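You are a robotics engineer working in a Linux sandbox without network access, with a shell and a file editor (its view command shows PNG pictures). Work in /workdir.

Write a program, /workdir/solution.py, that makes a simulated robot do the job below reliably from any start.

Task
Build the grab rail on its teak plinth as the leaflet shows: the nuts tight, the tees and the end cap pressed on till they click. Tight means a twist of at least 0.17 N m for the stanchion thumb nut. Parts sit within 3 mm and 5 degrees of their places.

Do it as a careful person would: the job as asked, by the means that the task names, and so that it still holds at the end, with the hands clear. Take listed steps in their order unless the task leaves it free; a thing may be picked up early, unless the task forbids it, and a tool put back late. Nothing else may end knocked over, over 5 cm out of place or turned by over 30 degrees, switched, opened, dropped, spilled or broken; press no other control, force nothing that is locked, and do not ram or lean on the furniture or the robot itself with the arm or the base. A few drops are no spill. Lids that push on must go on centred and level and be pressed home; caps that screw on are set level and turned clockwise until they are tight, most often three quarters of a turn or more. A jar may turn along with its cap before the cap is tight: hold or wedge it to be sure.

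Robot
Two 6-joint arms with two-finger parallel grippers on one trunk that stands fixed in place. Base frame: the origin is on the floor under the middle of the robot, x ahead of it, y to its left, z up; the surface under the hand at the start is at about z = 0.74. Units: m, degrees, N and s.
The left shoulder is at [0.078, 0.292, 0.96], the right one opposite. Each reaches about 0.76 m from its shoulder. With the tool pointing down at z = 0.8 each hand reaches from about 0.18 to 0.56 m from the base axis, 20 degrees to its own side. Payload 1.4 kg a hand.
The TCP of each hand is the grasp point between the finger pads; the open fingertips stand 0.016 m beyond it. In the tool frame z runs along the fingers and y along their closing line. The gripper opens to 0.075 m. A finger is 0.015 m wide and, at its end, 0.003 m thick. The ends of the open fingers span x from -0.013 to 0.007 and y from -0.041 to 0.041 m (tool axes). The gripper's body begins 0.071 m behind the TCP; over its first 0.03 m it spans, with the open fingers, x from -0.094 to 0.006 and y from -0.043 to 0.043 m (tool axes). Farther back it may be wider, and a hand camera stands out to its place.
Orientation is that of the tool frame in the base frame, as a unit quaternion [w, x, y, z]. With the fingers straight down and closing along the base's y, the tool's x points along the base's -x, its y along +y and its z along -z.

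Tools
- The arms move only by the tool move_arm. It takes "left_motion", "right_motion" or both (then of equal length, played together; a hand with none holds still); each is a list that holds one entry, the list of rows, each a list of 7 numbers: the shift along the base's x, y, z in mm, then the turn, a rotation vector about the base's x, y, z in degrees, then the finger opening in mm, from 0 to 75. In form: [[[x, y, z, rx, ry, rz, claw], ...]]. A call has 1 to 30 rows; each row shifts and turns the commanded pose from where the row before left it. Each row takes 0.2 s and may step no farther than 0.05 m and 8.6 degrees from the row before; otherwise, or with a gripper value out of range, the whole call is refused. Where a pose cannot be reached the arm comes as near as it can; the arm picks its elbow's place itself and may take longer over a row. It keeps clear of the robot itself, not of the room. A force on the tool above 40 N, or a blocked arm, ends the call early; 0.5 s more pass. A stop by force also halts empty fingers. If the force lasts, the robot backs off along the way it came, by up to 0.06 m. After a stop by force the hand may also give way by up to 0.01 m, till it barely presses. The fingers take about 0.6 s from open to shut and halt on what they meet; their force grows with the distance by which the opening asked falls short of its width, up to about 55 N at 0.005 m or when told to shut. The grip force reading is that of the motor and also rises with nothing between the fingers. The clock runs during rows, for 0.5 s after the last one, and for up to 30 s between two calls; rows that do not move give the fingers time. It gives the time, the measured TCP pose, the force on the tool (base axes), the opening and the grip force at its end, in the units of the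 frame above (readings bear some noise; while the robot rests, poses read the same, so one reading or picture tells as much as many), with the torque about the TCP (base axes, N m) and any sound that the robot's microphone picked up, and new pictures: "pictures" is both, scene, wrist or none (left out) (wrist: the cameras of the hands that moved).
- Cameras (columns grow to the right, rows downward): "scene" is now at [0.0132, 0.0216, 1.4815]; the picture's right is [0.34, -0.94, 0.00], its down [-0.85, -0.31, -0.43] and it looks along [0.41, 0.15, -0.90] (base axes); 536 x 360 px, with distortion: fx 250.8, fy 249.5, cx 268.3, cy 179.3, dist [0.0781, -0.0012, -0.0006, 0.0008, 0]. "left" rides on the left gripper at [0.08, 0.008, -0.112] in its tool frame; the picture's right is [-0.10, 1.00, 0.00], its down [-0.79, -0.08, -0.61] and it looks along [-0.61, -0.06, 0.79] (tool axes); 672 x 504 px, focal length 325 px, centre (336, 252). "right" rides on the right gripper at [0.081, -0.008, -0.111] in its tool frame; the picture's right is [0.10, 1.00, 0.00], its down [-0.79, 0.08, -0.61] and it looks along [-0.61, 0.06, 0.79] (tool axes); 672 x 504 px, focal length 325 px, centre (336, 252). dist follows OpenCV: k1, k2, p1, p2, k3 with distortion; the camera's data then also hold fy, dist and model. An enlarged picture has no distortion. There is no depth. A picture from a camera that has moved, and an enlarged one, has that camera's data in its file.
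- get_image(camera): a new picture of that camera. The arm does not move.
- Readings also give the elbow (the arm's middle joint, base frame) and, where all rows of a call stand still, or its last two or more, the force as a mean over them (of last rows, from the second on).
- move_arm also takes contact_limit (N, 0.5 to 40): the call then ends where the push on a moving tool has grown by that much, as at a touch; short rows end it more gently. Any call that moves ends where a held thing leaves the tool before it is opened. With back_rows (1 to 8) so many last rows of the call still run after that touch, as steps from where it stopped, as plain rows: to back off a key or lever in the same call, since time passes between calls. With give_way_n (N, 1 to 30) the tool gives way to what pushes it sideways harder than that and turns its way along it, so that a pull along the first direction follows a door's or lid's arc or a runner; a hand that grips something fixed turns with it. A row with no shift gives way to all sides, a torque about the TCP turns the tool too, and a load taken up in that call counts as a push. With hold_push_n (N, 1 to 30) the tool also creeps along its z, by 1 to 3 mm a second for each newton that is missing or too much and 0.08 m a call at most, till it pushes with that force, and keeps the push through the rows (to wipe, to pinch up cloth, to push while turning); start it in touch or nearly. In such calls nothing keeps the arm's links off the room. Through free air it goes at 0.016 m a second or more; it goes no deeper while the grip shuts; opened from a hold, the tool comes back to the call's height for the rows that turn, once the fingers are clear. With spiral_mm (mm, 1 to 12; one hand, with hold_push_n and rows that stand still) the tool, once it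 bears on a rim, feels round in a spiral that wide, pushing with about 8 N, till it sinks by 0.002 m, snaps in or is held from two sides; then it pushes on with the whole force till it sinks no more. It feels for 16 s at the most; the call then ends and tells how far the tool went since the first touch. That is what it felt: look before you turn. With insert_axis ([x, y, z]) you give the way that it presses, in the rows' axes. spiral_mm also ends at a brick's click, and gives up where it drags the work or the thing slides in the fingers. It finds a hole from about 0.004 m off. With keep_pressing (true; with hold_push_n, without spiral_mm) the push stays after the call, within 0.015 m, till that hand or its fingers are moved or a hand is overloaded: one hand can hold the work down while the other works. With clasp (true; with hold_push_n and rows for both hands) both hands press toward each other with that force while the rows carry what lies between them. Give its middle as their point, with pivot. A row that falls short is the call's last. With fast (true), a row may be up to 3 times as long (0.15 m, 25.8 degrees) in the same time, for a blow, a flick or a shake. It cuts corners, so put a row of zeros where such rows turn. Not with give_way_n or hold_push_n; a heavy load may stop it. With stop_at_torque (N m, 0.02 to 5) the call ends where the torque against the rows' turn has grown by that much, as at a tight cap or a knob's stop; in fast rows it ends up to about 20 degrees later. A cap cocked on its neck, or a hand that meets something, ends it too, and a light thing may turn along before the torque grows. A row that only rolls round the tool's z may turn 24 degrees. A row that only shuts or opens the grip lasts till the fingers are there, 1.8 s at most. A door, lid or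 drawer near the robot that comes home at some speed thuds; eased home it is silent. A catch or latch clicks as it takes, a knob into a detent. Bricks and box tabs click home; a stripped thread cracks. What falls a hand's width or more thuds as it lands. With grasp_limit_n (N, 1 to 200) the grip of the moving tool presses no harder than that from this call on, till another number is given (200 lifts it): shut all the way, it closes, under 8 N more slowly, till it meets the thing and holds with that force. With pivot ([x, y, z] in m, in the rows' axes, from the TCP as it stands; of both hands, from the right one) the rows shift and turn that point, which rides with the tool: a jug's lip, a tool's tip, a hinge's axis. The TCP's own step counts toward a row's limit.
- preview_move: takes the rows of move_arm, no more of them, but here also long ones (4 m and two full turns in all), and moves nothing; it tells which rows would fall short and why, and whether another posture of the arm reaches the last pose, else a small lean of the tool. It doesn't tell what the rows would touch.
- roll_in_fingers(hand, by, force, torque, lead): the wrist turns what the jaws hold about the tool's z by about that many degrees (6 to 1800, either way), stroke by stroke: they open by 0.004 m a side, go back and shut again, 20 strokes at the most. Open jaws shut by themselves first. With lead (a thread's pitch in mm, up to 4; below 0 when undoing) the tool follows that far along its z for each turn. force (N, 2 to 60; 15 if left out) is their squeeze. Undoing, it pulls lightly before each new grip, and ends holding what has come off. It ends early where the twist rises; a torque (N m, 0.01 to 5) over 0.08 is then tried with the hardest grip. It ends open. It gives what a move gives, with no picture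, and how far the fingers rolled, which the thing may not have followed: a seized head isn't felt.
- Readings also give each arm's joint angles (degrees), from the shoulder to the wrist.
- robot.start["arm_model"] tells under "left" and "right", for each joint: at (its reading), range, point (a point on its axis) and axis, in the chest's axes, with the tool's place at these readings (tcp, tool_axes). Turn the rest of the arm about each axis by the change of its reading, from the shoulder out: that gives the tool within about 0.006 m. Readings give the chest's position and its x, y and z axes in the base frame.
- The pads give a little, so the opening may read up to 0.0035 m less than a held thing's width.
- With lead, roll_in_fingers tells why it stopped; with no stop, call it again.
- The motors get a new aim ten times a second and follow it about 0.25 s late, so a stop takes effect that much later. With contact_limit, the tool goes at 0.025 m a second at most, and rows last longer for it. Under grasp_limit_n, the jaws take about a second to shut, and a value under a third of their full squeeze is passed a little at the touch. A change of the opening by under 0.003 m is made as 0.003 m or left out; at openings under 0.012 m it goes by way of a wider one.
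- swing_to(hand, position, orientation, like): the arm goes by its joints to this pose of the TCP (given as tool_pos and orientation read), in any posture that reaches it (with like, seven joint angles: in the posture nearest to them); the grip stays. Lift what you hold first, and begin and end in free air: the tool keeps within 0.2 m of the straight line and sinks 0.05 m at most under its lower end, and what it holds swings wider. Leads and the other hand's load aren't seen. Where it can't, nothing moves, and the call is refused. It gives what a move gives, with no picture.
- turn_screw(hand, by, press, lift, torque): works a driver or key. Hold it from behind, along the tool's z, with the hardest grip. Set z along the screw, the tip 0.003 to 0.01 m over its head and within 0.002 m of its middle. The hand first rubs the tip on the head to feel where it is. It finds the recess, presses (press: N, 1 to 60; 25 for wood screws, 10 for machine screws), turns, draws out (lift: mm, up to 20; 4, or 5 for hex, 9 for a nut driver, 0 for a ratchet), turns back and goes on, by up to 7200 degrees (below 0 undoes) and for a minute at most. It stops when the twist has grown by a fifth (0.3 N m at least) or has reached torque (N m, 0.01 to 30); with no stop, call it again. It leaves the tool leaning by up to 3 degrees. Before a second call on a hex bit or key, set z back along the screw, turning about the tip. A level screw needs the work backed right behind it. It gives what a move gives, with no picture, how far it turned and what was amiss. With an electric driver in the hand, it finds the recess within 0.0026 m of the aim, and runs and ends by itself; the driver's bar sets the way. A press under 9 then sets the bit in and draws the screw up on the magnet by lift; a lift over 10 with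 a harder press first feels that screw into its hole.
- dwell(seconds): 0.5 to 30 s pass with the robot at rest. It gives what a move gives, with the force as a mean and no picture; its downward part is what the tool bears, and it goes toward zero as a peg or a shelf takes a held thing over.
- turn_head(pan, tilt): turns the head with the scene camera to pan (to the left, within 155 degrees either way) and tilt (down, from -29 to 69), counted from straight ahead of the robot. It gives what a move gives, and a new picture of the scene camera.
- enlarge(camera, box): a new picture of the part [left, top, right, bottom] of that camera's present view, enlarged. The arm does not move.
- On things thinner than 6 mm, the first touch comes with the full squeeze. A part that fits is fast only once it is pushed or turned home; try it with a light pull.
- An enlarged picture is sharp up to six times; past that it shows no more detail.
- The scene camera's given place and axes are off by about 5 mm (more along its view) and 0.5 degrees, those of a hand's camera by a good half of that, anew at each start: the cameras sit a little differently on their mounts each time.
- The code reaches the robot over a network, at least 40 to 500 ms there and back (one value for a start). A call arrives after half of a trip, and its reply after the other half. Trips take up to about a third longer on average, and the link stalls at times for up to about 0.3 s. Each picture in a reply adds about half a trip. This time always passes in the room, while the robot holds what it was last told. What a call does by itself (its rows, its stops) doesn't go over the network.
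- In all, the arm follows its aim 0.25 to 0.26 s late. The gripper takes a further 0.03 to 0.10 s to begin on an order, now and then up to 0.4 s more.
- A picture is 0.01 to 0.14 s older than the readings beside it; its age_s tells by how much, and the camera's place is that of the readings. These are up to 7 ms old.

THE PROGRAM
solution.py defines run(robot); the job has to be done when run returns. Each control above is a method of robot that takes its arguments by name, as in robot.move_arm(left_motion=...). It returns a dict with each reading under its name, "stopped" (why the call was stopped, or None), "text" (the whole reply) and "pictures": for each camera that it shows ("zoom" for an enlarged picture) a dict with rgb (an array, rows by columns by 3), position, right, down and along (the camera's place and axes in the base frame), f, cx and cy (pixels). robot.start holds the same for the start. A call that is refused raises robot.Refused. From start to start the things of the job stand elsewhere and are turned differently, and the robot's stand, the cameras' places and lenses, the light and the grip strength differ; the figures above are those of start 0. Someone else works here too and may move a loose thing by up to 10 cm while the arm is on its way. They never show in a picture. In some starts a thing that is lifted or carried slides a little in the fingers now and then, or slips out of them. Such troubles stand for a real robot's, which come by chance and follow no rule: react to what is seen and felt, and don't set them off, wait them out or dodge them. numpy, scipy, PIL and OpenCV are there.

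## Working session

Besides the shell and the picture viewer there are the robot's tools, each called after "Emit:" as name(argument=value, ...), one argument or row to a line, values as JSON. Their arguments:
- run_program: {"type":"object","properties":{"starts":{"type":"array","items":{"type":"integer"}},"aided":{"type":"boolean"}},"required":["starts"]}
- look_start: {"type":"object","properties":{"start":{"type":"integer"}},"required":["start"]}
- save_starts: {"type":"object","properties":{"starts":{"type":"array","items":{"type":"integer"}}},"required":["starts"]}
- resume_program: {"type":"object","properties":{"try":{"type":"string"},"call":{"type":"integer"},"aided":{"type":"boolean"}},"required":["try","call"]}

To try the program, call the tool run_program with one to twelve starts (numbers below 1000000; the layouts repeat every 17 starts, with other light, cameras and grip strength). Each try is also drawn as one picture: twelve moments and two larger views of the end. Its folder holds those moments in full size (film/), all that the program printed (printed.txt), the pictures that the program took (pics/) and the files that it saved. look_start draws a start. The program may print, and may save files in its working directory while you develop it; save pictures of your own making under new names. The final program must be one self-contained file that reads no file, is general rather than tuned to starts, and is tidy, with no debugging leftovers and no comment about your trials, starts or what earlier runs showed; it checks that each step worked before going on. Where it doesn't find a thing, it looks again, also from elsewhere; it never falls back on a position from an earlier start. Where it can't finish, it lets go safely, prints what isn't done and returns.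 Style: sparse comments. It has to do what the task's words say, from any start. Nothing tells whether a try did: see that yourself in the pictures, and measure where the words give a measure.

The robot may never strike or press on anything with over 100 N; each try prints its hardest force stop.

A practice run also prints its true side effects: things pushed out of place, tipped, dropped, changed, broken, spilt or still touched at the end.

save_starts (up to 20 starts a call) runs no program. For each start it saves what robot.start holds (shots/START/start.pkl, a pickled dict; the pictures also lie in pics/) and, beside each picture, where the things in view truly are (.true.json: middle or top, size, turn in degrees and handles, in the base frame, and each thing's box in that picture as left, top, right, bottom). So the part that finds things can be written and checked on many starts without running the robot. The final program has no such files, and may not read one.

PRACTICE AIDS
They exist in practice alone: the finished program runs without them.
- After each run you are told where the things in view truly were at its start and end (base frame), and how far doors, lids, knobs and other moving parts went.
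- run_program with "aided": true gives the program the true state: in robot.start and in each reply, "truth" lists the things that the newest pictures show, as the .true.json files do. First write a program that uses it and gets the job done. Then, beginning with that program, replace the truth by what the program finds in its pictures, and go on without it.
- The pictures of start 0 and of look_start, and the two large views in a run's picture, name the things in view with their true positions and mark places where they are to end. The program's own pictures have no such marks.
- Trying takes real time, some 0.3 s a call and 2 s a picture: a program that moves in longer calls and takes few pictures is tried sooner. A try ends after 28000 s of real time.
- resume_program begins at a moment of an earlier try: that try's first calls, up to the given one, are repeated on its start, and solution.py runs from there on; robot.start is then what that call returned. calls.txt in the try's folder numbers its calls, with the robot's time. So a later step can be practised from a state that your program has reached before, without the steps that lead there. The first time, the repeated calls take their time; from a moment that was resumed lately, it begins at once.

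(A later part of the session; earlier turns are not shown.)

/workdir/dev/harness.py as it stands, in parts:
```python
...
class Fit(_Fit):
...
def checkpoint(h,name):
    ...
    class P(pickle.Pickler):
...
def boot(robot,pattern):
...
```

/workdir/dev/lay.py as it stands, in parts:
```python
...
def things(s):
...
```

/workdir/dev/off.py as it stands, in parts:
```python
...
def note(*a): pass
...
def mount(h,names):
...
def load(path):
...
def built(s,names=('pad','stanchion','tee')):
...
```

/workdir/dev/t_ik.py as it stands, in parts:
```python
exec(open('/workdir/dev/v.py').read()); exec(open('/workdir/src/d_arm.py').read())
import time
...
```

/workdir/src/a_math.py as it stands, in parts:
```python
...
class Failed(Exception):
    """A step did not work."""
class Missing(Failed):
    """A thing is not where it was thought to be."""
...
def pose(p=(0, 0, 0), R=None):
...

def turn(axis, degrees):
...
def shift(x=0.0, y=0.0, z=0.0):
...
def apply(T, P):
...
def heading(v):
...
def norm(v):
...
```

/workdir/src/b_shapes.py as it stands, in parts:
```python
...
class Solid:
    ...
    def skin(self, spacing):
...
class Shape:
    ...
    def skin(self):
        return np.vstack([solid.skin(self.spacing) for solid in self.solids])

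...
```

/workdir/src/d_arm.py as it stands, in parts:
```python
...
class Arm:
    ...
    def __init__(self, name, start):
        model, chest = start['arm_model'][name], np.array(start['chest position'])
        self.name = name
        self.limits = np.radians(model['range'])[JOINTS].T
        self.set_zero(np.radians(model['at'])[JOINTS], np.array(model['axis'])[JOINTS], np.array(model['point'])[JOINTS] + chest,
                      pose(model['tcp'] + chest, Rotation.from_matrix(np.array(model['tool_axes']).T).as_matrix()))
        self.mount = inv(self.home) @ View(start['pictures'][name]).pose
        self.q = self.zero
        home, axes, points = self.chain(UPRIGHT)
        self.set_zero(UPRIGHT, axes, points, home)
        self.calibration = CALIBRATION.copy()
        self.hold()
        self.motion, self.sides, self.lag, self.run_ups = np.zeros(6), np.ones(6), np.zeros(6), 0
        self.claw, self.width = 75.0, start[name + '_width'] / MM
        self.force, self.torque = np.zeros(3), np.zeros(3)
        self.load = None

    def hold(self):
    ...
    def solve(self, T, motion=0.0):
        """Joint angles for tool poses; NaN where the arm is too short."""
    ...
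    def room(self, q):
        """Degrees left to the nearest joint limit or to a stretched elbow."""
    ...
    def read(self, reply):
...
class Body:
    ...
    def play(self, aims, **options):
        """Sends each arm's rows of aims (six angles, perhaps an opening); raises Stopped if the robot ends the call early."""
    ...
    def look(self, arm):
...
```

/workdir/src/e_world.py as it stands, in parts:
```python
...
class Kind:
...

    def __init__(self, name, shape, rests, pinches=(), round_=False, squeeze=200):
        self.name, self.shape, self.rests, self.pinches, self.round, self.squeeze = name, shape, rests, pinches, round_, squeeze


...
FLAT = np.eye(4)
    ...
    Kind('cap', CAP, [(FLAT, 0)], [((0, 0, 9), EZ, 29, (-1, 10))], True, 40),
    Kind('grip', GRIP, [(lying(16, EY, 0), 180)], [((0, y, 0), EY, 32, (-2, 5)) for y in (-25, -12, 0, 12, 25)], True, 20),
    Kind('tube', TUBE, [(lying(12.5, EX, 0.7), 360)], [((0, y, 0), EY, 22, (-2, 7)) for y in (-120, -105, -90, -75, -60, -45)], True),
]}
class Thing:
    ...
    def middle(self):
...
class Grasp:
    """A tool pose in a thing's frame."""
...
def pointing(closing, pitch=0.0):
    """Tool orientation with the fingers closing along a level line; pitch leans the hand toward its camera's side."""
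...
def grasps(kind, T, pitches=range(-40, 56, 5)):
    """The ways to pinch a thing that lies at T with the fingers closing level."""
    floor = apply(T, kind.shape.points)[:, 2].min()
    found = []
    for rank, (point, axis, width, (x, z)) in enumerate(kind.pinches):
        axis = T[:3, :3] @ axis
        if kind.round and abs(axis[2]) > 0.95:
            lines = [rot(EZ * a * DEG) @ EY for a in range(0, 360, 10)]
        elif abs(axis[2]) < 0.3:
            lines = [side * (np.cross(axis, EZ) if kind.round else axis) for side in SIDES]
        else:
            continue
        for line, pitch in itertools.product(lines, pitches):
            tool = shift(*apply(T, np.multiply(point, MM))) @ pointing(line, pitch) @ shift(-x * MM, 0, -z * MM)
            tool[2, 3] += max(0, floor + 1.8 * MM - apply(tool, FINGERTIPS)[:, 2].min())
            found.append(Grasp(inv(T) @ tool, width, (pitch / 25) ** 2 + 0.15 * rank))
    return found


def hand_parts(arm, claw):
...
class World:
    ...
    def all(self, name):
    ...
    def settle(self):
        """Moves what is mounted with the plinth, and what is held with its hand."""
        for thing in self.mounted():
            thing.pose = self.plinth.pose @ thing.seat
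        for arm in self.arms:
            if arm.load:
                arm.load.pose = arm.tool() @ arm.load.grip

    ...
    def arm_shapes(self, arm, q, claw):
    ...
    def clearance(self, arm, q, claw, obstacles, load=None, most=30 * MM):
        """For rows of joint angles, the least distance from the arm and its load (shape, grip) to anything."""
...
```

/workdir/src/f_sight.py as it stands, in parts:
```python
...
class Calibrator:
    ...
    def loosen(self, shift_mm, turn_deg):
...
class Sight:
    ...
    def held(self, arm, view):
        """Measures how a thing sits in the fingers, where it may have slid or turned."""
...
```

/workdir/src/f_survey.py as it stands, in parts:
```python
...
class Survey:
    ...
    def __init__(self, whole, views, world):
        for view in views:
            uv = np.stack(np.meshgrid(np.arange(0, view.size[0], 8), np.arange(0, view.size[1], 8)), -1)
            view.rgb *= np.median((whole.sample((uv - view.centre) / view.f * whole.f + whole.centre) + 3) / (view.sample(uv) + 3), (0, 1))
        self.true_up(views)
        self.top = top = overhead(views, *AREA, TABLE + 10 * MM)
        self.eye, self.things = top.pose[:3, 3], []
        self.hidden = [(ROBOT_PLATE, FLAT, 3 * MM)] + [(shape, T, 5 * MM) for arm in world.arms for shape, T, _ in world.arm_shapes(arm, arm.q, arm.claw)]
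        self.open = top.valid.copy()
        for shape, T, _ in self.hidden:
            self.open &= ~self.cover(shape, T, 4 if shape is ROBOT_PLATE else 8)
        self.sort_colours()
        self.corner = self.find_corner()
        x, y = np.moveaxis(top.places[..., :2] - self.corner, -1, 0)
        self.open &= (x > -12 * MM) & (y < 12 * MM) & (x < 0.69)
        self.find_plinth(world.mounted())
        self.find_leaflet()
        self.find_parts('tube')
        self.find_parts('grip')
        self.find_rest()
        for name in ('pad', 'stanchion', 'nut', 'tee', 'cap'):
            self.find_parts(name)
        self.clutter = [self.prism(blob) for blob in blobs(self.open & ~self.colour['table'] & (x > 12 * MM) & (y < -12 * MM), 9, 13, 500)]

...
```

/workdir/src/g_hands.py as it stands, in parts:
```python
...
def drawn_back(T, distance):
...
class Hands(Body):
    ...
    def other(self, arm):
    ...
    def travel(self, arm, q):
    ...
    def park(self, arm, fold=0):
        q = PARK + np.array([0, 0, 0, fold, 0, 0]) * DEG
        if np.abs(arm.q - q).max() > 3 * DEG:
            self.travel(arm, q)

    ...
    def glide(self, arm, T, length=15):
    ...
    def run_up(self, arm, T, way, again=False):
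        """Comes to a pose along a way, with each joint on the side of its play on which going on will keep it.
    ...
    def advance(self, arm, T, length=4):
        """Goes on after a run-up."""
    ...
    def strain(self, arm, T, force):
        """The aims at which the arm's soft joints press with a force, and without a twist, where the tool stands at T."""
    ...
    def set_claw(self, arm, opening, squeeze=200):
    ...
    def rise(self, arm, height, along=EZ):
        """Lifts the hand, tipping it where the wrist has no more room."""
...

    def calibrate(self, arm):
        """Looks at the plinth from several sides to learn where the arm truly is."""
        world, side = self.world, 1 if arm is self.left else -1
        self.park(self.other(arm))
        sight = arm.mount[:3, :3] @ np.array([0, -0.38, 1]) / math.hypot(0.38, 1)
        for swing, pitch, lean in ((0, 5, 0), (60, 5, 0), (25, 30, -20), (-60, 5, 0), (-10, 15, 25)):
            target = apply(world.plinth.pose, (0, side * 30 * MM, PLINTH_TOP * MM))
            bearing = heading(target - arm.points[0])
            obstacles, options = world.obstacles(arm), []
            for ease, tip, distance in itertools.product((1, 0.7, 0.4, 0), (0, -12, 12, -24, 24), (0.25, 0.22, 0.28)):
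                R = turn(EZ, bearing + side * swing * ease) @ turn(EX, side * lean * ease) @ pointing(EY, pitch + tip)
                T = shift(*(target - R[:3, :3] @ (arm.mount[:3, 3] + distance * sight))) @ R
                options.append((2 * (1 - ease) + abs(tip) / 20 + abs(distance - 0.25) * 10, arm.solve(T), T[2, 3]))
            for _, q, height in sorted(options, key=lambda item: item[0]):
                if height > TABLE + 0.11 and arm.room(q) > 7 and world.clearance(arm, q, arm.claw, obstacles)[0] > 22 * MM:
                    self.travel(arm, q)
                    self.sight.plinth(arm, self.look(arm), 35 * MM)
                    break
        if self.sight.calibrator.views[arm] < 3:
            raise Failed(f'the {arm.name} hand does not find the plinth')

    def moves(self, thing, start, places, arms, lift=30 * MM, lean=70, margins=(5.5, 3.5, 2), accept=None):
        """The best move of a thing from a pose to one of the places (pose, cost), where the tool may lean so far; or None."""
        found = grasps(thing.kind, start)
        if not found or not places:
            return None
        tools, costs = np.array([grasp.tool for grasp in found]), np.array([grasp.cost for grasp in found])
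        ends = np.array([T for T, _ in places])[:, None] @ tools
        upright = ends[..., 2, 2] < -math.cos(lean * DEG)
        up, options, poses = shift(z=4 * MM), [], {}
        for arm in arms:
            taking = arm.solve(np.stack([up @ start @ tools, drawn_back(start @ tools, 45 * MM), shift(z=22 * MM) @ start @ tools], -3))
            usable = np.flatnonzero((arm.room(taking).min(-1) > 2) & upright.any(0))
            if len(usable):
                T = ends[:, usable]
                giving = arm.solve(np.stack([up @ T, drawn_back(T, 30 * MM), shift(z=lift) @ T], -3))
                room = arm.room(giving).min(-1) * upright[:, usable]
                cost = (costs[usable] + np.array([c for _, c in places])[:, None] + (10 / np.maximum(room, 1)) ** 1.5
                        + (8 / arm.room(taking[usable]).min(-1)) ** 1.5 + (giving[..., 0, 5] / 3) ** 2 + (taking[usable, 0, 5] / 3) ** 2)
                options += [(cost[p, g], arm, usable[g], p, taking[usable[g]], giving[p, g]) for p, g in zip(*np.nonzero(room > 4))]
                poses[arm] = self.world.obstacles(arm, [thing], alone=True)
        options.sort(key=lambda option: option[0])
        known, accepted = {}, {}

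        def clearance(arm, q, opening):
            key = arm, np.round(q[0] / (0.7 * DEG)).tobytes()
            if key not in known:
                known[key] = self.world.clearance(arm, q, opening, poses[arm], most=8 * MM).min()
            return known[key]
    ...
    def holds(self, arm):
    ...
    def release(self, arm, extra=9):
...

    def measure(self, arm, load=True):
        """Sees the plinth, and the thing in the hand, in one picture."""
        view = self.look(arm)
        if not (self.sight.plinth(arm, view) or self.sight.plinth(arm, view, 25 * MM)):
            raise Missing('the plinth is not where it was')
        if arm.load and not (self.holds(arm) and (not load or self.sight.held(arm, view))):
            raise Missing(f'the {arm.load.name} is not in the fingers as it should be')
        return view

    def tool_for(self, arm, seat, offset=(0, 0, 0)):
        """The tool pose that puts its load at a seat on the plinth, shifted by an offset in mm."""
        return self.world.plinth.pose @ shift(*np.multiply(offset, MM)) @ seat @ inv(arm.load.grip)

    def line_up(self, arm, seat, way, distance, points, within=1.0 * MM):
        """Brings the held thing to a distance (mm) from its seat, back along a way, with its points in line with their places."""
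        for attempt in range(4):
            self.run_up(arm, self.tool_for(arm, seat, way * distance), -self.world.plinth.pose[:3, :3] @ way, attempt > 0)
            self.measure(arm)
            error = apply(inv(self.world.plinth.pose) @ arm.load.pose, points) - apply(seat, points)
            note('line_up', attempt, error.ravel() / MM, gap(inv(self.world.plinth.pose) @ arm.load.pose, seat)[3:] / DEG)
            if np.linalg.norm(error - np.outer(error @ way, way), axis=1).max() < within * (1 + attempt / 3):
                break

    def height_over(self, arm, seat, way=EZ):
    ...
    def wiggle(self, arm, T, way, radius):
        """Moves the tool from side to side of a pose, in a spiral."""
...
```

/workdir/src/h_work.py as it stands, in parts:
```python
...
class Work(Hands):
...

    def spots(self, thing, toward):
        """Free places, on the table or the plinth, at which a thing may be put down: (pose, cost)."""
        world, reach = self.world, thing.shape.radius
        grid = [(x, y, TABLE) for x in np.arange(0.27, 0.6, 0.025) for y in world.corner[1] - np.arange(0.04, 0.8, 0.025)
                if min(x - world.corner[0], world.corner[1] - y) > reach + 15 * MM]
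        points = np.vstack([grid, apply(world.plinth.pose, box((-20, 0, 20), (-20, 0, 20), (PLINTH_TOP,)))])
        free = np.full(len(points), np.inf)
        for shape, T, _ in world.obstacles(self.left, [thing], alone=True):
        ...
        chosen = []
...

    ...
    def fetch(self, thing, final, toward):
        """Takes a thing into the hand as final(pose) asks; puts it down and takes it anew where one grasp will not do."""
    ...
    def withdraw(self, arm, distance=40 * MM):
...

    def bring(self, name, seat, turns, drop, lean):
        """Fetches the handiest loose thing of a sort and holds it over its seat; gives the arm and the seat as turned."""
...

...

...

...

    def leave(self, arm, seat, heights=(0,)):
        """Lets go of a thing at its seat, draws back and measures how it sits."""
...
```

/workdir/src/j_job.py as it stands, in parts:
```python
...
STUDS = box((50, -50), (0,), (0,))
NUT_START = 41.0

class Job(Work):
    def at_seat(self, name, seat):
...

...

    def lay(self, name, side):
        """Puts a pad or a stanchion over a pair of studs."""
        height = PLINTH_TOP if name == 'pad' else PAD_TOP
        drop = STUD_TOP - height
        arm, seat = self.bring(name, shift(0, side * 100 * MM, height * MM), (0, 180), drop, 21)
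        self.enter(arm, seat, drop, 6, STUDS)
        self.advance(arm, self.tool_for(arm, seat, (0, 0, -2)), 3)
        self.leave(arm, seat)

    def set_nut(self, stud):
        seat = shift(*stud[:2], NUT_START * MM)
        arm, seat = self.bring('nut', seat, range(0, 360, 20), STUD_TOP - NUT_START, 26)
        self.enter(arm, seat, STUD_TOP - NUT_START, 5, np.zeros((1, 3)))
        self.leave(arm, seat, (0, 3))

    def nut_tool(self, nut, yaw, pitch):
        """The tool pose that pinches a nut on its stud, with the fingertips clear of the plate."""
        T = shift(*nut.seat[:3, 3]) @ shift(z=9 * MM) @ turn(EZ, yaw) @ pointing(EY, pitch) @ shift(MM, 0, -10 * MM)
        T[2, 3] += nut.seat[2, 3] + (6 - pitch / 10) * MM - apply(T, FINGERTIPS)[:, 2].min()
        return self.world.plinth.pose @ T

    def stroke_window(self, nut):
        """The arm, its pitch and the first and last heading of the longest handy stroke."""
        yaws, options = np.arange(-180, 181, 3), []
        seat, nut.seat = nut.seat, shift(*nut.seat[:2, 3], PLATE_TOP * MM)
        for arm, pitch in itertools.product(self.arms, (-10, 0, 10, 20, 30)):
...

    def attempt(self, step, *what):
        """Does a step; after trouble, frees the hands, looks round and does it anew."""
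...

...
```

```bash
cd /workdir && python3 - <<'EOF'
p='src/e_world.py'; s=open(p).read()
s=s.replace('''        if kind.round and abs(axis[2]) > 0.95:
            lines = [rot(EZ * a * DEG) @ EY for a in range(0, 360, 10)]
        elif abs(axis[2]) < 0.3:
            lines = [side * (np.cross(axis, EZ) if kind.round else axis) for side in SIDES]
        else:
            continue
        for line, pitch in itertools.product(lines, pitches):
            tool = shift(*apply(T, np.multiply(point, MM))) @ pointing(line, pitch) @ shift(-x * MM, 0, -z * MM)
            tool[2, 3] += max(0, floor + 1.8 * MM - apply(tool, FINGERTIPS)[:, 2].min())
            found.append(Grasp(inv(T) @ tool, width, (pitch / 25) ** 2 + 0.15 * rank))
''','''        if kind.round and abs(axis[2]) > 0.95:
            lines = [(rot(EZ * a * DEG) @ EY, 0) for a in range(0, 360, 10)]
        elif abs(axis[2]) > 0.3:
            lines = []
        elif kind.round:
            lines = [(side * np.cross(axis, EZ), roll) for side in SIDES for roll in range(-30, 31, 10)]
        else:
            lines = [(side * axis, 0) for side in SIDES]
        for (line, roll), pitch in itertools.product(lines, pitches):
            tool = shift(*apply(T, np.multiply(point, MM))) @ turn(axis, roll) @ pointing(line, pitch) @ shift(-x * MM, 0, -z * MM)
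            tool[2, 3] += max(0, floor + 1.8 * MM - apply(tool, FINGERTIPS)[:, 2].min())
            found.append(Grasp(inv(T) @ tool, width, (pitch / 25) ** 2 + (roll / 15) ** 2 + kind.bias * rank))
''')
s=s.replace('"""The ways to pinch a thing that lies at T with the fingers closing level."""','"""The ways to pinch a thing that lies at T. The fingers close level, or rolled a little about a lying round thing."""')
s=s.replace('''round_=False, squeeze=200):
        self.name, self.shape, self.rests, self.pinches, self.round, self.squeeze = name, shape, rests, pinches, round_, squeeze''','''round_=False, squeeze=200, bias=0.15):
        self.name, self.shape, self.rests, self.pinches = name, shape, rests, pinches
        self.round, self.squeeze, self.bias = round_, squeeze, bias''')
s=s.replace("for y in (-25, -12, 0, 12, 25)], True, 20),","for y in (-25, -12, -36, 0, 12, 25, 36)], True, 20),")
s=s.replace("for y in (-120, -105, -90, -75, -60, -45)], True),","for y in (-112, -100, -124, -88, -136, -76, -64)], True, bias=0.5),")
s=s.replace("np.vstack([solid.skin(self.spacing)","np.vstack([solid.skin(self.spacing)")
open(p,'w').write(s)

p='src/d_arm.py'; s=open(p).read()
s=s.replace("        self.load = None\n","        self.load, self.busy = None, False\n")
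open(p,'w').write(s)

p='src/g_hands.py'; s=open(p).read()
s=s.replace("if np.abs(arm.q - q).max() > 3 * DEG:","if np.abs(arm.q - q).max() > 3 * DEG and not arm.busy:")
a=s.index("    def calibrate("); b=s.index("    def moves(")
s=s[:a]+'''    def take_view(self, arm, views, obstacles):
        """Goes to the cheapest of the views (cost, target, tool orientation, height in the picture, distance) that it can."""
        for _, target, R, height, distance in sorted(views, key=lambda view: view[0]):
            sight = arm.mount[:3, :3] @ np.array([0, -height, 1]) / math.hypot(height, 1)
            T = shift(*(target - R[:3, :3] @ (arm.mount[:3, 3] + distance * sight))) @ R
            q = arm.solve(T)
            if T[2, 3] > TABLE + 0.11 and arm.room(q) > 7 and self.world.clearance(arm, q, arm.claw, obstacles)[0] > 22 * MM:
                self.travel(arm, q)
                return True
        return False

    def calibrate(self, arm):
        """Looks at the plinth from several sides to learn where the arm truly is."""
        world, side = self.world, 1 if arm is self.left else -1
        self.park(self.other(arm))
        for swing, pitch, lean in ((0, 5, 0), (60, 5, 0), (25, 30, -20), (-60, 5, 0), (-10, 15, 25)):
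            target = apply(world.plinth.pose, (0, side * 30 * MM, PLINTH_TOP * MM))
            bearing = heading(target - arm.points[0])
            views = [(2 * (1 - ease) + abs(tip) / 20 + abs(distance - 0.25) * 10, target,
                      turn(EZ, bearing + side * swing * ease) @ turn(EX, side * lean * ease) @ pointing(EY, pitch + tip), 0.38, distance)
                     for ease, tip, distance in itertools.product((1, 0.7, 0.4, 0), (0, -12, 12, -24, 24), (0.25, 0.22, 0.28))]
            if self.take_view(arm, views, world.obstacles(arm)):
                self.sight.plinth(arm, self.look(arm), 35 * MM)
        if self.sight.calibrator.views[arm] < 3:
            raise Failed(f'the {arm.name} hand does not find the plinth')

'''+s[b:]
s=s.replace("arms, lift=30 * MM, lean=70,","arms, lift=30 * MM * EZ, lean=70,").replace("drawn_back(T, 30 * MM), shift(z=lift) @ T]","drawn_back(T, 30 * MM), shift(*lift) @ T]")
s=s.replace("poses[arm] = self.world.obstacles(arm, [thing], alone=True)","poses[arm] = self.world.obstacles(arm, [thing], alone=not self.other(arm).busy)")
s=s.replace("        for arm in arms:\n            taking","        for arm in (arm for arm in arms if not arm.busy):\n            taking")
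a=s.index("    def measure("); b=s.index("    def tool_for(")
s=s[:a]+'''    def measure(self, arm, load=True, eye=None):
        """Sees the plinth, and the thing in the hand, in one picture of that hand or of the eye."""
        eye = eye or arm
        view = self.look(eye)
        if not (self.sight.plinth(eye, view) or self.sight.plinth(eye, view, 25 * MM)):
            raise Missing('the plinth is not where it was')
        see = self.sight.held if eye is arm else self.sight.watched
        if arm.load and not (self.holds(arm) and (not load or see(arm, view))):
            raise Missing(f'the {arm.load.name} is not in the fingers as it should be')
        return view

'''+s[b:]
s=s.replace("distance, points, within=1.0 * MM):","distance, points, eye=None, within=1.0 * MM):")
s=s.replace("attempt > 0)\n            self.measure(arm)","attempt > 0)\n            self.measure(arm, eye=eye)")
open(p,'w').write(s)

p='src/f_sight.py'; s=open(p).read()
s+='''
    def watched(self, arm, view):
        """Measures the tube in one hand from the side, in a picture of the other."""
        tube, tool = arm.load, arm.tool()
        frame, blockers = pose(tool[:3, 3]), self.blockers([tube])
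        part = [(tube.shape, inv(frame) @ tool @ tube.grip)]
        spreads = np.array([1.5 * MM, 3 * MM, 2 * MM, 1.5 * DEG, 0.01 * DEG, 0.3 * DEG])
        fits = [Fit(view, frame @ shift(z=z * MM) @ turn(EX, tip), part, spreads, (3, 2, 1.2, 0.8), blockers)
                for z, tip in ((0, 0), (4, 0), (-4, 0), (0, 2.5), (0, -2.5))]
        fit = max(fits, key=lambda fit: fit.share + 0.03 * (fit is fits[0]))
        if fit.share < 0.45 or fit.count < 12:
            return False
        tube.grip = inv(tool) @ fit.pose @ part[0][1]
        self.world.settle()
        return True
'''
open(p,'w').write(s)

p='src/f_survey.py'; s=open(p).read()
s=s.replace('''        self.open = top.valid.copy()
''','''        self.hidden += [(arm.load.shape, arm.load.pose, 5 * MM) for arm in world.arms if arm.load]
        self.open = top.valid.copy()
''')
open(p,'w').write(s)

p='src/h_work.py'; s=open(p).read()
a=s.index("    def bring("); b=s.index("    def leave(")
s=s[:a]+'''    def bring(self, name, seats, way, distance, lean, arms=None):
        """Fetches the handiest loose thing of a sort and holds it some way (mm) off one of the seats; gives the arm and that seat."""
        world = self.world
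        loose = [thing for thing in world.all(name) if thing.seat is None]
        if not loose:
            raise Missing(f'no {name} is to be seen')
        side = np.sign(seats[0][1, 3])
        thing = max(loose, key=lambda thing: side * thing.middle[1])

        def final(start):
            places = [(world.plinth.pose @ seat, 0) for seat in seats]
            return self.moves(thing, start, places, arms or self.arms, world.plinth.pose[:3, :3] @ way * distance * MM, lean)

        move = self.fetch(thing, final, (world.plinth.pose @ seats[0])[:3, 3])
        seat = min(seats, key=lambda T: norm(gap(world.plinth.pose @ T, move.place)))
        self.travel(move.arm, move.arm.solve(self.tool_for(move.arm, seat, way * distance)))
        return move.arm, seat

    def enter(self, arm, seat, way, drop, depth, points):
        """Brings the held thing onto what it meets that far (mm) from its seat, and makes sure that it has gone on by depth."""
        self.measure(arm)
        for _ in range(5):
            self.line_up(arm, seat, way, drop + 4, points)
            self.advance(arm, self.tool_for(arm, seat, way * (drop - depth - 2)), 2.5)
            self.measure(arm, load=False)
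            note('ENTRY', arm.load.name, drop, '%.1f' % self.height_over(arm, seat, way), arm.force)
            if self.height_over(arm, seat, way) < drop - 0.7 * depth:
                return
            self.wiggle(arm, self.tool_for(arm, seat, way * (drop - depth)), way, 4.5 * MM)
            self.sight.calibrator.loosen(2, 1)
            self.measure(arm, load=False)
            note('WIGGLE', '%.1f' % self.height_over(arm, seat, way), arm.force)
            if self.height_over(arm, seat, way) < drop - 0.5 * depth:
                return
            self.rise(arm, 14 * MM, way)
            self.measure(arm)
        raise Failed(f'the {arm.load.name} does not go on')

    def press(self, poses, forces):
        """Pushes each hand, where it stands at its pose, with a growing share of its force (N) till something clicks."""
        self.heard, last = '', {arm: arm.aim for arm in poses}
        try:
            for share in np.linspace(0.25, 1, 7):
                self.play({arm: np.linspace(arm.aim, self.strain(arm, T, share * forces[arm]), 5)[[1, 2, 3, 4, 4]] for arm, T in poses.items()})
                note('press', '%.2f' % share, [(arm.force, gap(T, arm.tool()) / UNITS) for arm, T in poses.items()], self.heard)
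                if 'snap' in self.heard or 'click' in self.heard:
                    return True
            return False
        finally:
            self.play({arm: np.linspace(arm.aim, last[arm], 8)[1:] for arm in poses})

'''+s[b:]
open(p,'w').write(s)

p='src/j_job.py'; s=open(p).read()
a=s.index("    def lay("); b=s.index("    def nut_tool(")
s=s[:a]+'''    def lay(self, name, side):
        """Puts a pad or a stanchion over a pair of studs."""
        height = PLINTH_TOP if name == 'pad' else PAD_TOP
        drop = STUD_TOP - height
        arm, seat = self.bring(name, turns(shift(0, side * 100 * MM, height * MM), EZ, (0, 180)), EZ, drop + 20, 21)
        self.enter(arm, seat, EZ, drop, 6, STUDS)
        self.advance(arm, self.tool_for(arm, seat, (0, 0, -2)), 3)
        self.leave(arm, seat)

    def set_nut(self, stud):
        drop = STUD_TOP - NUT_START
        arm, seat = self.bring('nut', turns(shift(*stud[:2], NUT_START * MM), EZ, range(0, 360, 20)), EZ, drop + 20, 26)
        self.enter(arm, seat, EZ, drop, 5, np.zeros((1, 3)))
        self.leave(arm, seat, (0, 3))

    def set_tee(self, side):
        drop = POST_TOP + 35 - RAIL_HEIGHT
        arm, seat = self.bring('tee', turns(shift(0, side * 100 * MM, RAIL_HEIGHT * MM), EZ, (0, 180)), EZ, drop + 20, 12)
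        self.enter(arm, seat, EZ, drop, 6, box((0,), (-20, 20), (-35,)))
        self.advance(arm, self.tool_for(arm, seat, (0, 0, 4)), 2.5)
        if not self.press({arm: self.tool_for(arm, seat, (0, 0, 2))}, {arm: -38 * EZ}):
            raise Failed('a tee does not click')
        self.leave(arm, seat, (0, 6))

'''+s[b:]
s=s.replace('''class Job(Work):''','''def turns(seat, axis, angles):
    return [seat @ turn(axis, angle) for angle in angles]


class Stanchions(Work):''')
a=s.index("    def attempt(")
tail=s[a:]; s=s[:a].rstrip()+'\n'
open(p,'w').write(s)
tail=tail.replace('''        for arm in self.arms:
            if not arm.in_step:''','''        free = [arm for arm in self.arms if not arm.busy]
        for arm in free:
            if not arm.in_step:''').replace('''        for arm in self.arms:
            if arm.load:''','''        for arm in free:
            if arm.load:''')
p='src/h_work.py'; s=open(p).read()
s=s.replace("    def spots(", tail+"\n    def spots(",1)
open(p,'w').write(s)
EOF
cat > src/k_rail.py <<'EOF'


# The tube's place is given by the y (mm) of its head's shoulder on the plinth.
TUBE_LENGTH, TUBE_HOME = 262, 120
TUBE_AT_TEE, TUBE_THROUGH = 120 + TUBE_LENGTH, -100 + TUBE_LENGTH


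def on_rail(y):
    return shift(0, y * MM, RAIL_HEIGHT * MM)


class Job(Stanchions):
    def tube_place(self):
        self.world.settle()
        return (inv(self.world.plinth.pose) @ self.world.all('tube')[0].pose)[1, 3] / MM

    def tube_tool(self, y):
        """The pose of the left tool that holds the tube in line with the tees, at that place."""
        roll = (inv(self.world.plinth.pose) @ self.left.tool() @ self.left.load.grip)[:3, 0]
        return self.tool_for(self.left, on_rail(y) @ turn(EY, math.degrees(math.atan2(-roll[2], roll[0]))))

    def start_tube(self):
        """Puts the tube's tip into the left tee, while the right hand watches from the side."""
        world, eye = self.world, self.right
        arm, seat = self.bring('tube', turns(on_rail(TUBE_AT_TEE), EY, range(-40, 41, 10)), EY, 18, 35, [self.left])
        if not self.sight.held(arm, self.look(arm)):
            raise Missing('the tube is not in the fingers as it should be')
        eye.claw = 75
        obstacles = world.obstacles(eye) + world.arm_shapes(arm, arm.solve(self.tool_for(arm, seat, (0, -25, 0))), arm.width)
        views = [(swing / 30 + (30 - pitch) / 12 + (120 - y) / 50 + 15 * distance, apply(world.plinth.pose @ on_rail(y), (0, 0, 0)),
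                  turn(EZ, heading(world.plinth.pose[:3, 0]) + swing) @ pointing(EY, pitch), 0.13, distance)
                 for swing, pitch, y, distance in itertools.product((0, 15, 30, 45), (30, 20, 10), (120, 90, 60), (0.2, 0.23, 0.26))]
        if not self.take_view(eye, views, obstacles):
            raise Failed('no place from which to watch the tube')
        self.measure(arm, eye=eye)
        for _ in range(5):
            self.line_up(arm, seat, EY, 5, box((0,), (-TUBE_LENGTH, 40 - TUBE_LENGTH), (0,)), eye)
            if self.shove(TUBE_AT_TEE - 8) and self.shove(TUBE_AT_TEE - 16):
                self.sight.calibrator.loosen(2, 1)
                self.measure(arm, False, eye)
                if self.shove(TUBE_AT_TEE - 24):
                    return
            self.glide(arm, self.tube_tool(TUBE_AT_TEE + 15), 5)
        raise Failed('the tube does not go into the left tee')

    def shove(self, y):
        """Pushes the tube on to that place; tells whether it followed."""
        self.advance(self.left, self.tube_tool(y))
        note('shove', '%.0f %.1f' % (y, self.tube_place()), gap(self.tube_tool(y), self.left.tool()) / UNITS, self.left.force, self.right.force)
        return self.tube_place() < y + 4.5

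    def hold_grip(self):
        """Holds the leather grip between the tees."""
        arm, seat = self.bring('grip', turns(on_rail(0), EY, range(-40, 41, 10)) + turns(on_rail(0) @ turn(EZ, 180), EY, range(-40, 41, 10)),
                               EZ, 55, 50, [self.right])
        ends = box((0,), (-76, 76), (0,))
        self.measure(arm)
        self.line_up(arm, seat, EZ, 37, ends, within=1.5 * MM)
        self.advance(arm, self.tool_for(arm, seat, (0, 0, 6)))
        self.measure(arm)
        for attempt in range(4):
            self.run_up(arm, self.tool_for(arm, seat), -EZ, True)
            self.measure(arm)
            error = apply(inv(self.world.plinth.pose) @ arm.load.pose, ends) - apply(seat, ends)
            note('grip', error.ravel() / MM, arm.force)
            if np.abs(error).max() < (1 + attempt / 3) * MM:
                return
        if np.abs(error).max() > 3 * MM:
            raise Failed('the grip does not go between the tees')

    def stroke_end(self, tool, width, start):
        """How far the tube can be pushed from a place by a tool that has that pose in the tube's frame."""
        arm, world, tube = self.left, self.world, self.world.all('tube')
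        places = np.r_[np.arange(start, TUBE_HOME, -8), TUBE_HOME]
        q = arm.solve(np.array([world.plinth.pose @ on_rail(y) @ tool for y in places]))
        good = arm.room(q) > 3
        for rows, alone in ((places > TUBE_THROUGH - 10, False), (places <= TUBE_THROUGH - 10, True)):
            if (rows & good).any():
                good[rows & good] = world.clearance(arm, q[rows & good], width, world.obstacles(arm, tube, alone), most=8 * MM) > 2.5 * MM
        return places[max(0, np.argmin(np.r_[good, False]) - 1)]

    def retake_tube(self):
        """Pinches the tube, which lies in the tees, where it can be pushed farthest; by its head if that gets it home."""
        arm, world, tube = self.left, self.world, self.world.all('tube')[0]
        place, obstacles, options = self.tube_place(), world.obstacles(arm, [tube]), []
        for (y, width), side, pitch, roll in itertools.product(((10, 29), (13, 29), (-22, 22), (-45, 22), (-70, 22)), SIDES,
                                                               range(-45, 46, 15), range(-30, 31, 15)):
            tool = shift(y=y * MM) @ turn(EY, roll) @ turn(EZ, side * 90) @ pointing(EY, pitch) @ shift(MM, 0, -8 * MM)
            options.append(Grasp(tool, width, abs(pitch) / 30 + abs(roll) / 20 + (10 - y) / 5 * (y < 10) + (y > 10)))
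        best, farthest = None, place - 15 if place > TUBE_HOME + 15 else math.inf
        for grasp in sorted(options, key=lambda grasp: grasp.cost):
            T = world.plinth.pose @ on_rail(place) @ grasp.tool
            q = arm.solve(np.array([T, drawn_back(T, 45 * MM)]))
            if arm.room(q).min() > 4 and world.clearance(arm, q, grasp.opening, obstacles, most=8 * MM).min() > 3 * MM:
                end = self.stroke_end(grasp.tool, grasp.width, place)
                if end < farthest - 10 or end == TUBE_HOME:
                    best, farthest = grasp, end
                if end == TUBE_HOME:
                    break
        if not best:
            raise Failed('no way to push the tube on')
        note('retake', best.tool[:3, 3] / MM, best.tool[:3, 2], best.tool[:3, 0], farthest)
        arm.claw = best.opening
        self.travel(arm, arm.solve(drawn_back(world.plinth.pose @ on_rail(place) @ best.tool, 45 * MM)))
        view = self.look(arm)
        self.sight.plinth(arm, view)
        if not self.sight.in_tees(view, tube):
            raise Missing('the tube is not where it was')
        T = tube.pose @ best.tool
        self.run_up(arm, drawn_back(T, 25 * MM), T[:3, 2])
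        self.run_up(arm, drawn_back(T, 25 * MM), T[:3, 2], again=True)
        self.advance(arm, T)
        self.set_claw(arm, 0)
        if abs(arm.width + 1 - best.width) > 4:
            raise Missing('the fingers did not close on the tube')
        arm.load, tube.grip, tube.seat = tube, inv(arm.tool()) @ tube.pose, None
        tube.grip[1, 3] = inv(best.tool)[1, 3]
        arm.lag = np.zeros(6)
        return farthest

    def leave_tube(self):
        tube, seat = self.left.load, on_rail(self.tube_place())
        self.release(self.left)
        tube.seat = seat
        self.withdraw(self.left)

    def feed(self, goal):
        """Pushes the tube on in short steps; where it meets a rim, the grip is waggled to lead its tip in."""
        snags = 0
        while self.tube_place() > goal + 4.5:
            if self.shove(max(goal, self.tube_place() - 11)):
                continue
            snags += 1
            if snags > 4:
                raise Failed('the tube does not go through')
            self.glide(self.left, self.tube_tool(self.tube_place() - 1))
            self.wiggle(self.right if self.right.load else self.left, (self.right if self.right.load else self.left).tool(), EY, 4 * MM)

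    def push_tube(self):
        """Pushes the tube through the grip and the right tee, till its head is home."""
        left, right, tube = self.left, self.right, self.world.all('tube')[0]
        while True:
            if left.load:
                tool = inv(self.world.plinth.pose @ on_rail(self.tube_place())) @ self.tube_tool(self.tube_place())
                end = self.stroke_end(tool, left.width, self.tube_place())
            else:
                end = self.retake_tube()
            self.feed(max(end, TUBE_THROUGH))
            if right.load and end <= TUBE_THROUGH:
                self.sight.calibrator.loosen(2, 1)
                self.leave(right, on_rail(0))
                self.park(right)
            self.feed(end)
            if end == TUBE_HOME:
                return
            self.leave_tube()

    def set_cap(self):
        """Presses the cap on while the left hand backs the tube's head."""
        left, way = self.left, self.world.plinth.pose[:3, 1]
        seats = turns(on_rail(CAP_HOME) @ turn(EX, 90), EZ, range(0, 360, 10))
        arm, seat = self.bring('cap', seats, -EY, CAP_DEPTH + 20, 62, [self.right])
        checkpoint(self, 'capover')
        self.enter(arm, seat, -EY, CAP_DEPTH, 6, np.zeros((1, 3)))
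        self.advance(arm, self.tool_for(arm, seat, (0, -4, 0)), 2.5)
        if not self.press({arm: self.tool_for(arm, seat, (0, -2, 0)), left: self.tube_tool(TUBE_HOME)}, {arm: 36 * way, left: -38 * way}):
            raise Failed('the cap does not click')
        self.leave(arm, seat)


CAP_HOME, CAP_DEPTH = -121, 21
EOF
cat >> src/f_sight.py <<'EOF'

    def in_tees(self, view, tube):
        """Measures how far the tube has been pushed in."""
        blockers, plinth = self.blockers([tube]), self.world.plinth.pose
        fits = [Fit(view, tube.pose @ shift(0, y * MM, 0), [(TUBE, FLAT)], np.array([1.5 * MM, 4 * MM, 2 * MM, 0.7 * DEG, 1e-4, 0.5 * DEG]),
                    (4, 2.5, 1.5, 0.8), blockers) for y in (0, -7, 7)]
        fit = max(fits, key=lambda fit: fit.share + 0.02 * (fit is fits[0]))
        if fit.share < 0.45 or fit.count < 12:
            return False
        tube.seat, tube.pose = inv(plinth) @ fit.pose, fit.pose
        return True
EOF
cat >> dev/harness.py <<'EOF'
_restore=restore
def restore(path,robot):
    h=_restore(path,robot)
    for a in h.arms: a.__dict__.setdefault('busy',False)
    for t in h.world.all('tee'):
        if t.seat is not None: t.seat[2,3]=RAIL_HEIGHT*MM
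    return h
EOF
cat > solution.py <<'EOF'
import glob,traceback
for _f in sorted(glob.glob('/workdir/src/*.py'))+['/workdir/dev/harness.py']: exec(compile(open(_f).read(),_f,'exec'))
def run(robot):
    h=boot(robot,'036_start%s/ck_tees.pkl')
    h.start_tube(); h.left.busy=True; checkpoint(h,'started')
    h.attempt(h.hold_grip); checkpoint(h,'grip')
    h.push_tube(); checkpoint(h,'tube')
    h.set_cap(); checkpoint(h,'cap')
    h.leave_tube(); h.left.busy=False
    for a in h.arms: h.park(a)
    h.robot.turn_head(pan=0,tilt=58)
EOF
cat > /tmp/t9.py <<'EOF'
exec(open('/workdir/dev/off.py').read())
def desc(m,T): 
    A=T@m.grasp.tool;B=m.place@m.grasp.tool
    f=lambda X:'c%.0f/p%.0f/r%.0f'%(heading(X[:3,0]),math.degrees(math.asin(-X[2,0])),math.degrees(math.asin(-X[2,1])))
    return f'{m.arm.name[0]} y{m.grasp.tool[1,3]*1e3:.0f} {f(A)}>{f(B)}'
for s in range(17):
    h=built(s); w=h.world; P=w.plinth.pose; o=f'{s:2d} '
    if s==13: w.corner=np.array([.12,.445])
    for name,seats,way,d,lean,arm in (('tube',turns(on_rail(TUBE_AT_TEE),EY,range(-40,41,10)),EY,18,35,h.left),('grip',turns(on_rail(0),EY,range(-40,41,10)),EZ,55,50,h.right),('cap',turns(on_rail(CAP_HOME)@turn(EX,90),EZ,range(0,360,10)),-EY,41,62,h.right)):
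        t=w.all(name)[0]; t0=time.time(); m=h.moves(t,t.pose,[(P@x,0) for x in seats],[arm],way*d*MM,lean)
        o+=f'{name} '+(desc(m,t.pose) if m else 'NONE')+' %.0fs | '%(time.time()-t0); w.things.remove(t)
    print(o)
EOF
python3 /tmp/t9.py
```

```text
 0 tube l y-115 c-96/p5/r-0>c-92/p5/r10 0s | grip r y-30 c-89/p34/r10>c-80/p33/r20 0s | cap r y3 c-70/p-30/r-0>c-96/p60/r-2 0s | 
 1 tube l y-109 c86/p5/r-0>c88/p5/r-20 0s | grip r y-28 c-92/p10/r10>c-85/p9/r30 0s | cap r y-3 c-170/p30/r-0>c66/p-57/r15 0s | 
 2 tube l y-111 c91/p-5/r-0>c89/p-5/r10 0s | grip r y-27 c-89/p0/r30>c-90/p0/r40 1s | cap r y2 c130/p-30/r-0>c-93/p60/r-2 0s | 
 3 tube l y-110 c91/p0/r-0>c84/p0/r10 0s | grip r y-29 c-85/p20/r10>c-86/p17/r30 0s | cap r y0 c80/p-30/r-0>c-103/p60/r-4 0s | 
 4 tube l y-113 c-92/p-5/r-0>c-91/p-5/r10 0s | grip NONE 1s | cap r y-4 c100/p-30/r-0>c-93/p60/r-2 0s | 
 5 tube l y-115 c-87/p10/r-0>c-89/p9/r20 0s | grip NONE 0s | cap r y-7 c-170/p45/r-0>c124/p-29/r-47 0s | 
 6 tube l y-111 c86/p-5/r-0>c91/p-5/r-10 0s | grip r y-29 c-90/p20/r10>c-83/p19/r20 0s | cap r y0 c-80/p-30/r-0>c-90/p60/r-0 0s | 
 7 tube l y-108 c86/p15/r-10>c83/p15/r-0 0s | grip r y-29 c-80/p28/r20>c-86/p28/r20 0s | cap r y2 c-170/p30/r-0>c109/p-56/r-16 0s | 
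 8 tube l y-110 c90/p0/r-0>c90/p0/r10 0s | grip r y-28 c-88/p10/r10>c-84/p8/r40 0s | cap r y4 c-80/p-30/r-0>c-93/p60/r-2 0s | 
 9 tube l y-111 c90/p-5/r-0>c91/p-5/r-10 0s | grip r y-38 c-90/p0/r10>c-90/p-0/r40 1s | cap r y-2 c90/p-30/r-0>c-102/p59/r-7 0s | 
10 tube l y-115 c-88/p5/r-0>c-90/p5/r10 0s | grip NONE 0s | cap r y0 c-40/p-30/r-0>c-82/p60/r5 0s | 
11 tube l y-113 c-80/p-5/r-20>c-92/p-5/r20 3s | grip r y-29 c-78/p20/r10>c-80/p17/r30 0s | cap r y-3 c90/p-30/r-0>c-92/p60/r-1 0s | 
12 tube l y-109 c84/p5/r-0>c90/p5/r-10 0s | grip r y-29 c-90/p29/r10>c-78/p28/r20 0s | cap r y-6 c-170/p30/r-0>c71/p-58/r12 0s | 
13 tube l y-110 c99/p0/r20>c90/p0/r10 3s | grip r y-29 c-77/p20/r10>c-80/p17/r30 0s | cap r y2 c-70/p-30/r-0>c-102/p59/r-7 0s | 
14 tube l y-115 c-91/p5/r-0>c-88/p5/r10 0s | grip r y-30 c-83/p39/r10>c-81/p39/r10 0s | cap r y-2 c110/p-30/r-0>c-77/p59/r7 0s | 
15 tube l y-115 c-92/p5/r-0>c-85/p5/r10 0s | grip r y-30 c-73/p42/r20>c-67/p42/r20 0s | cap r y-3 c90/p-30/r-0>c-74/p59/r7 0s | 
16 tube l y-109 c82/p10/r-0>c93/p10/r-0 0s | grip r y-28 c-98/p10/r-0>c-84/p9/r20 0s | cap r y6 c-170/p30/r-0>c81/p-59/r7 0s | 
```

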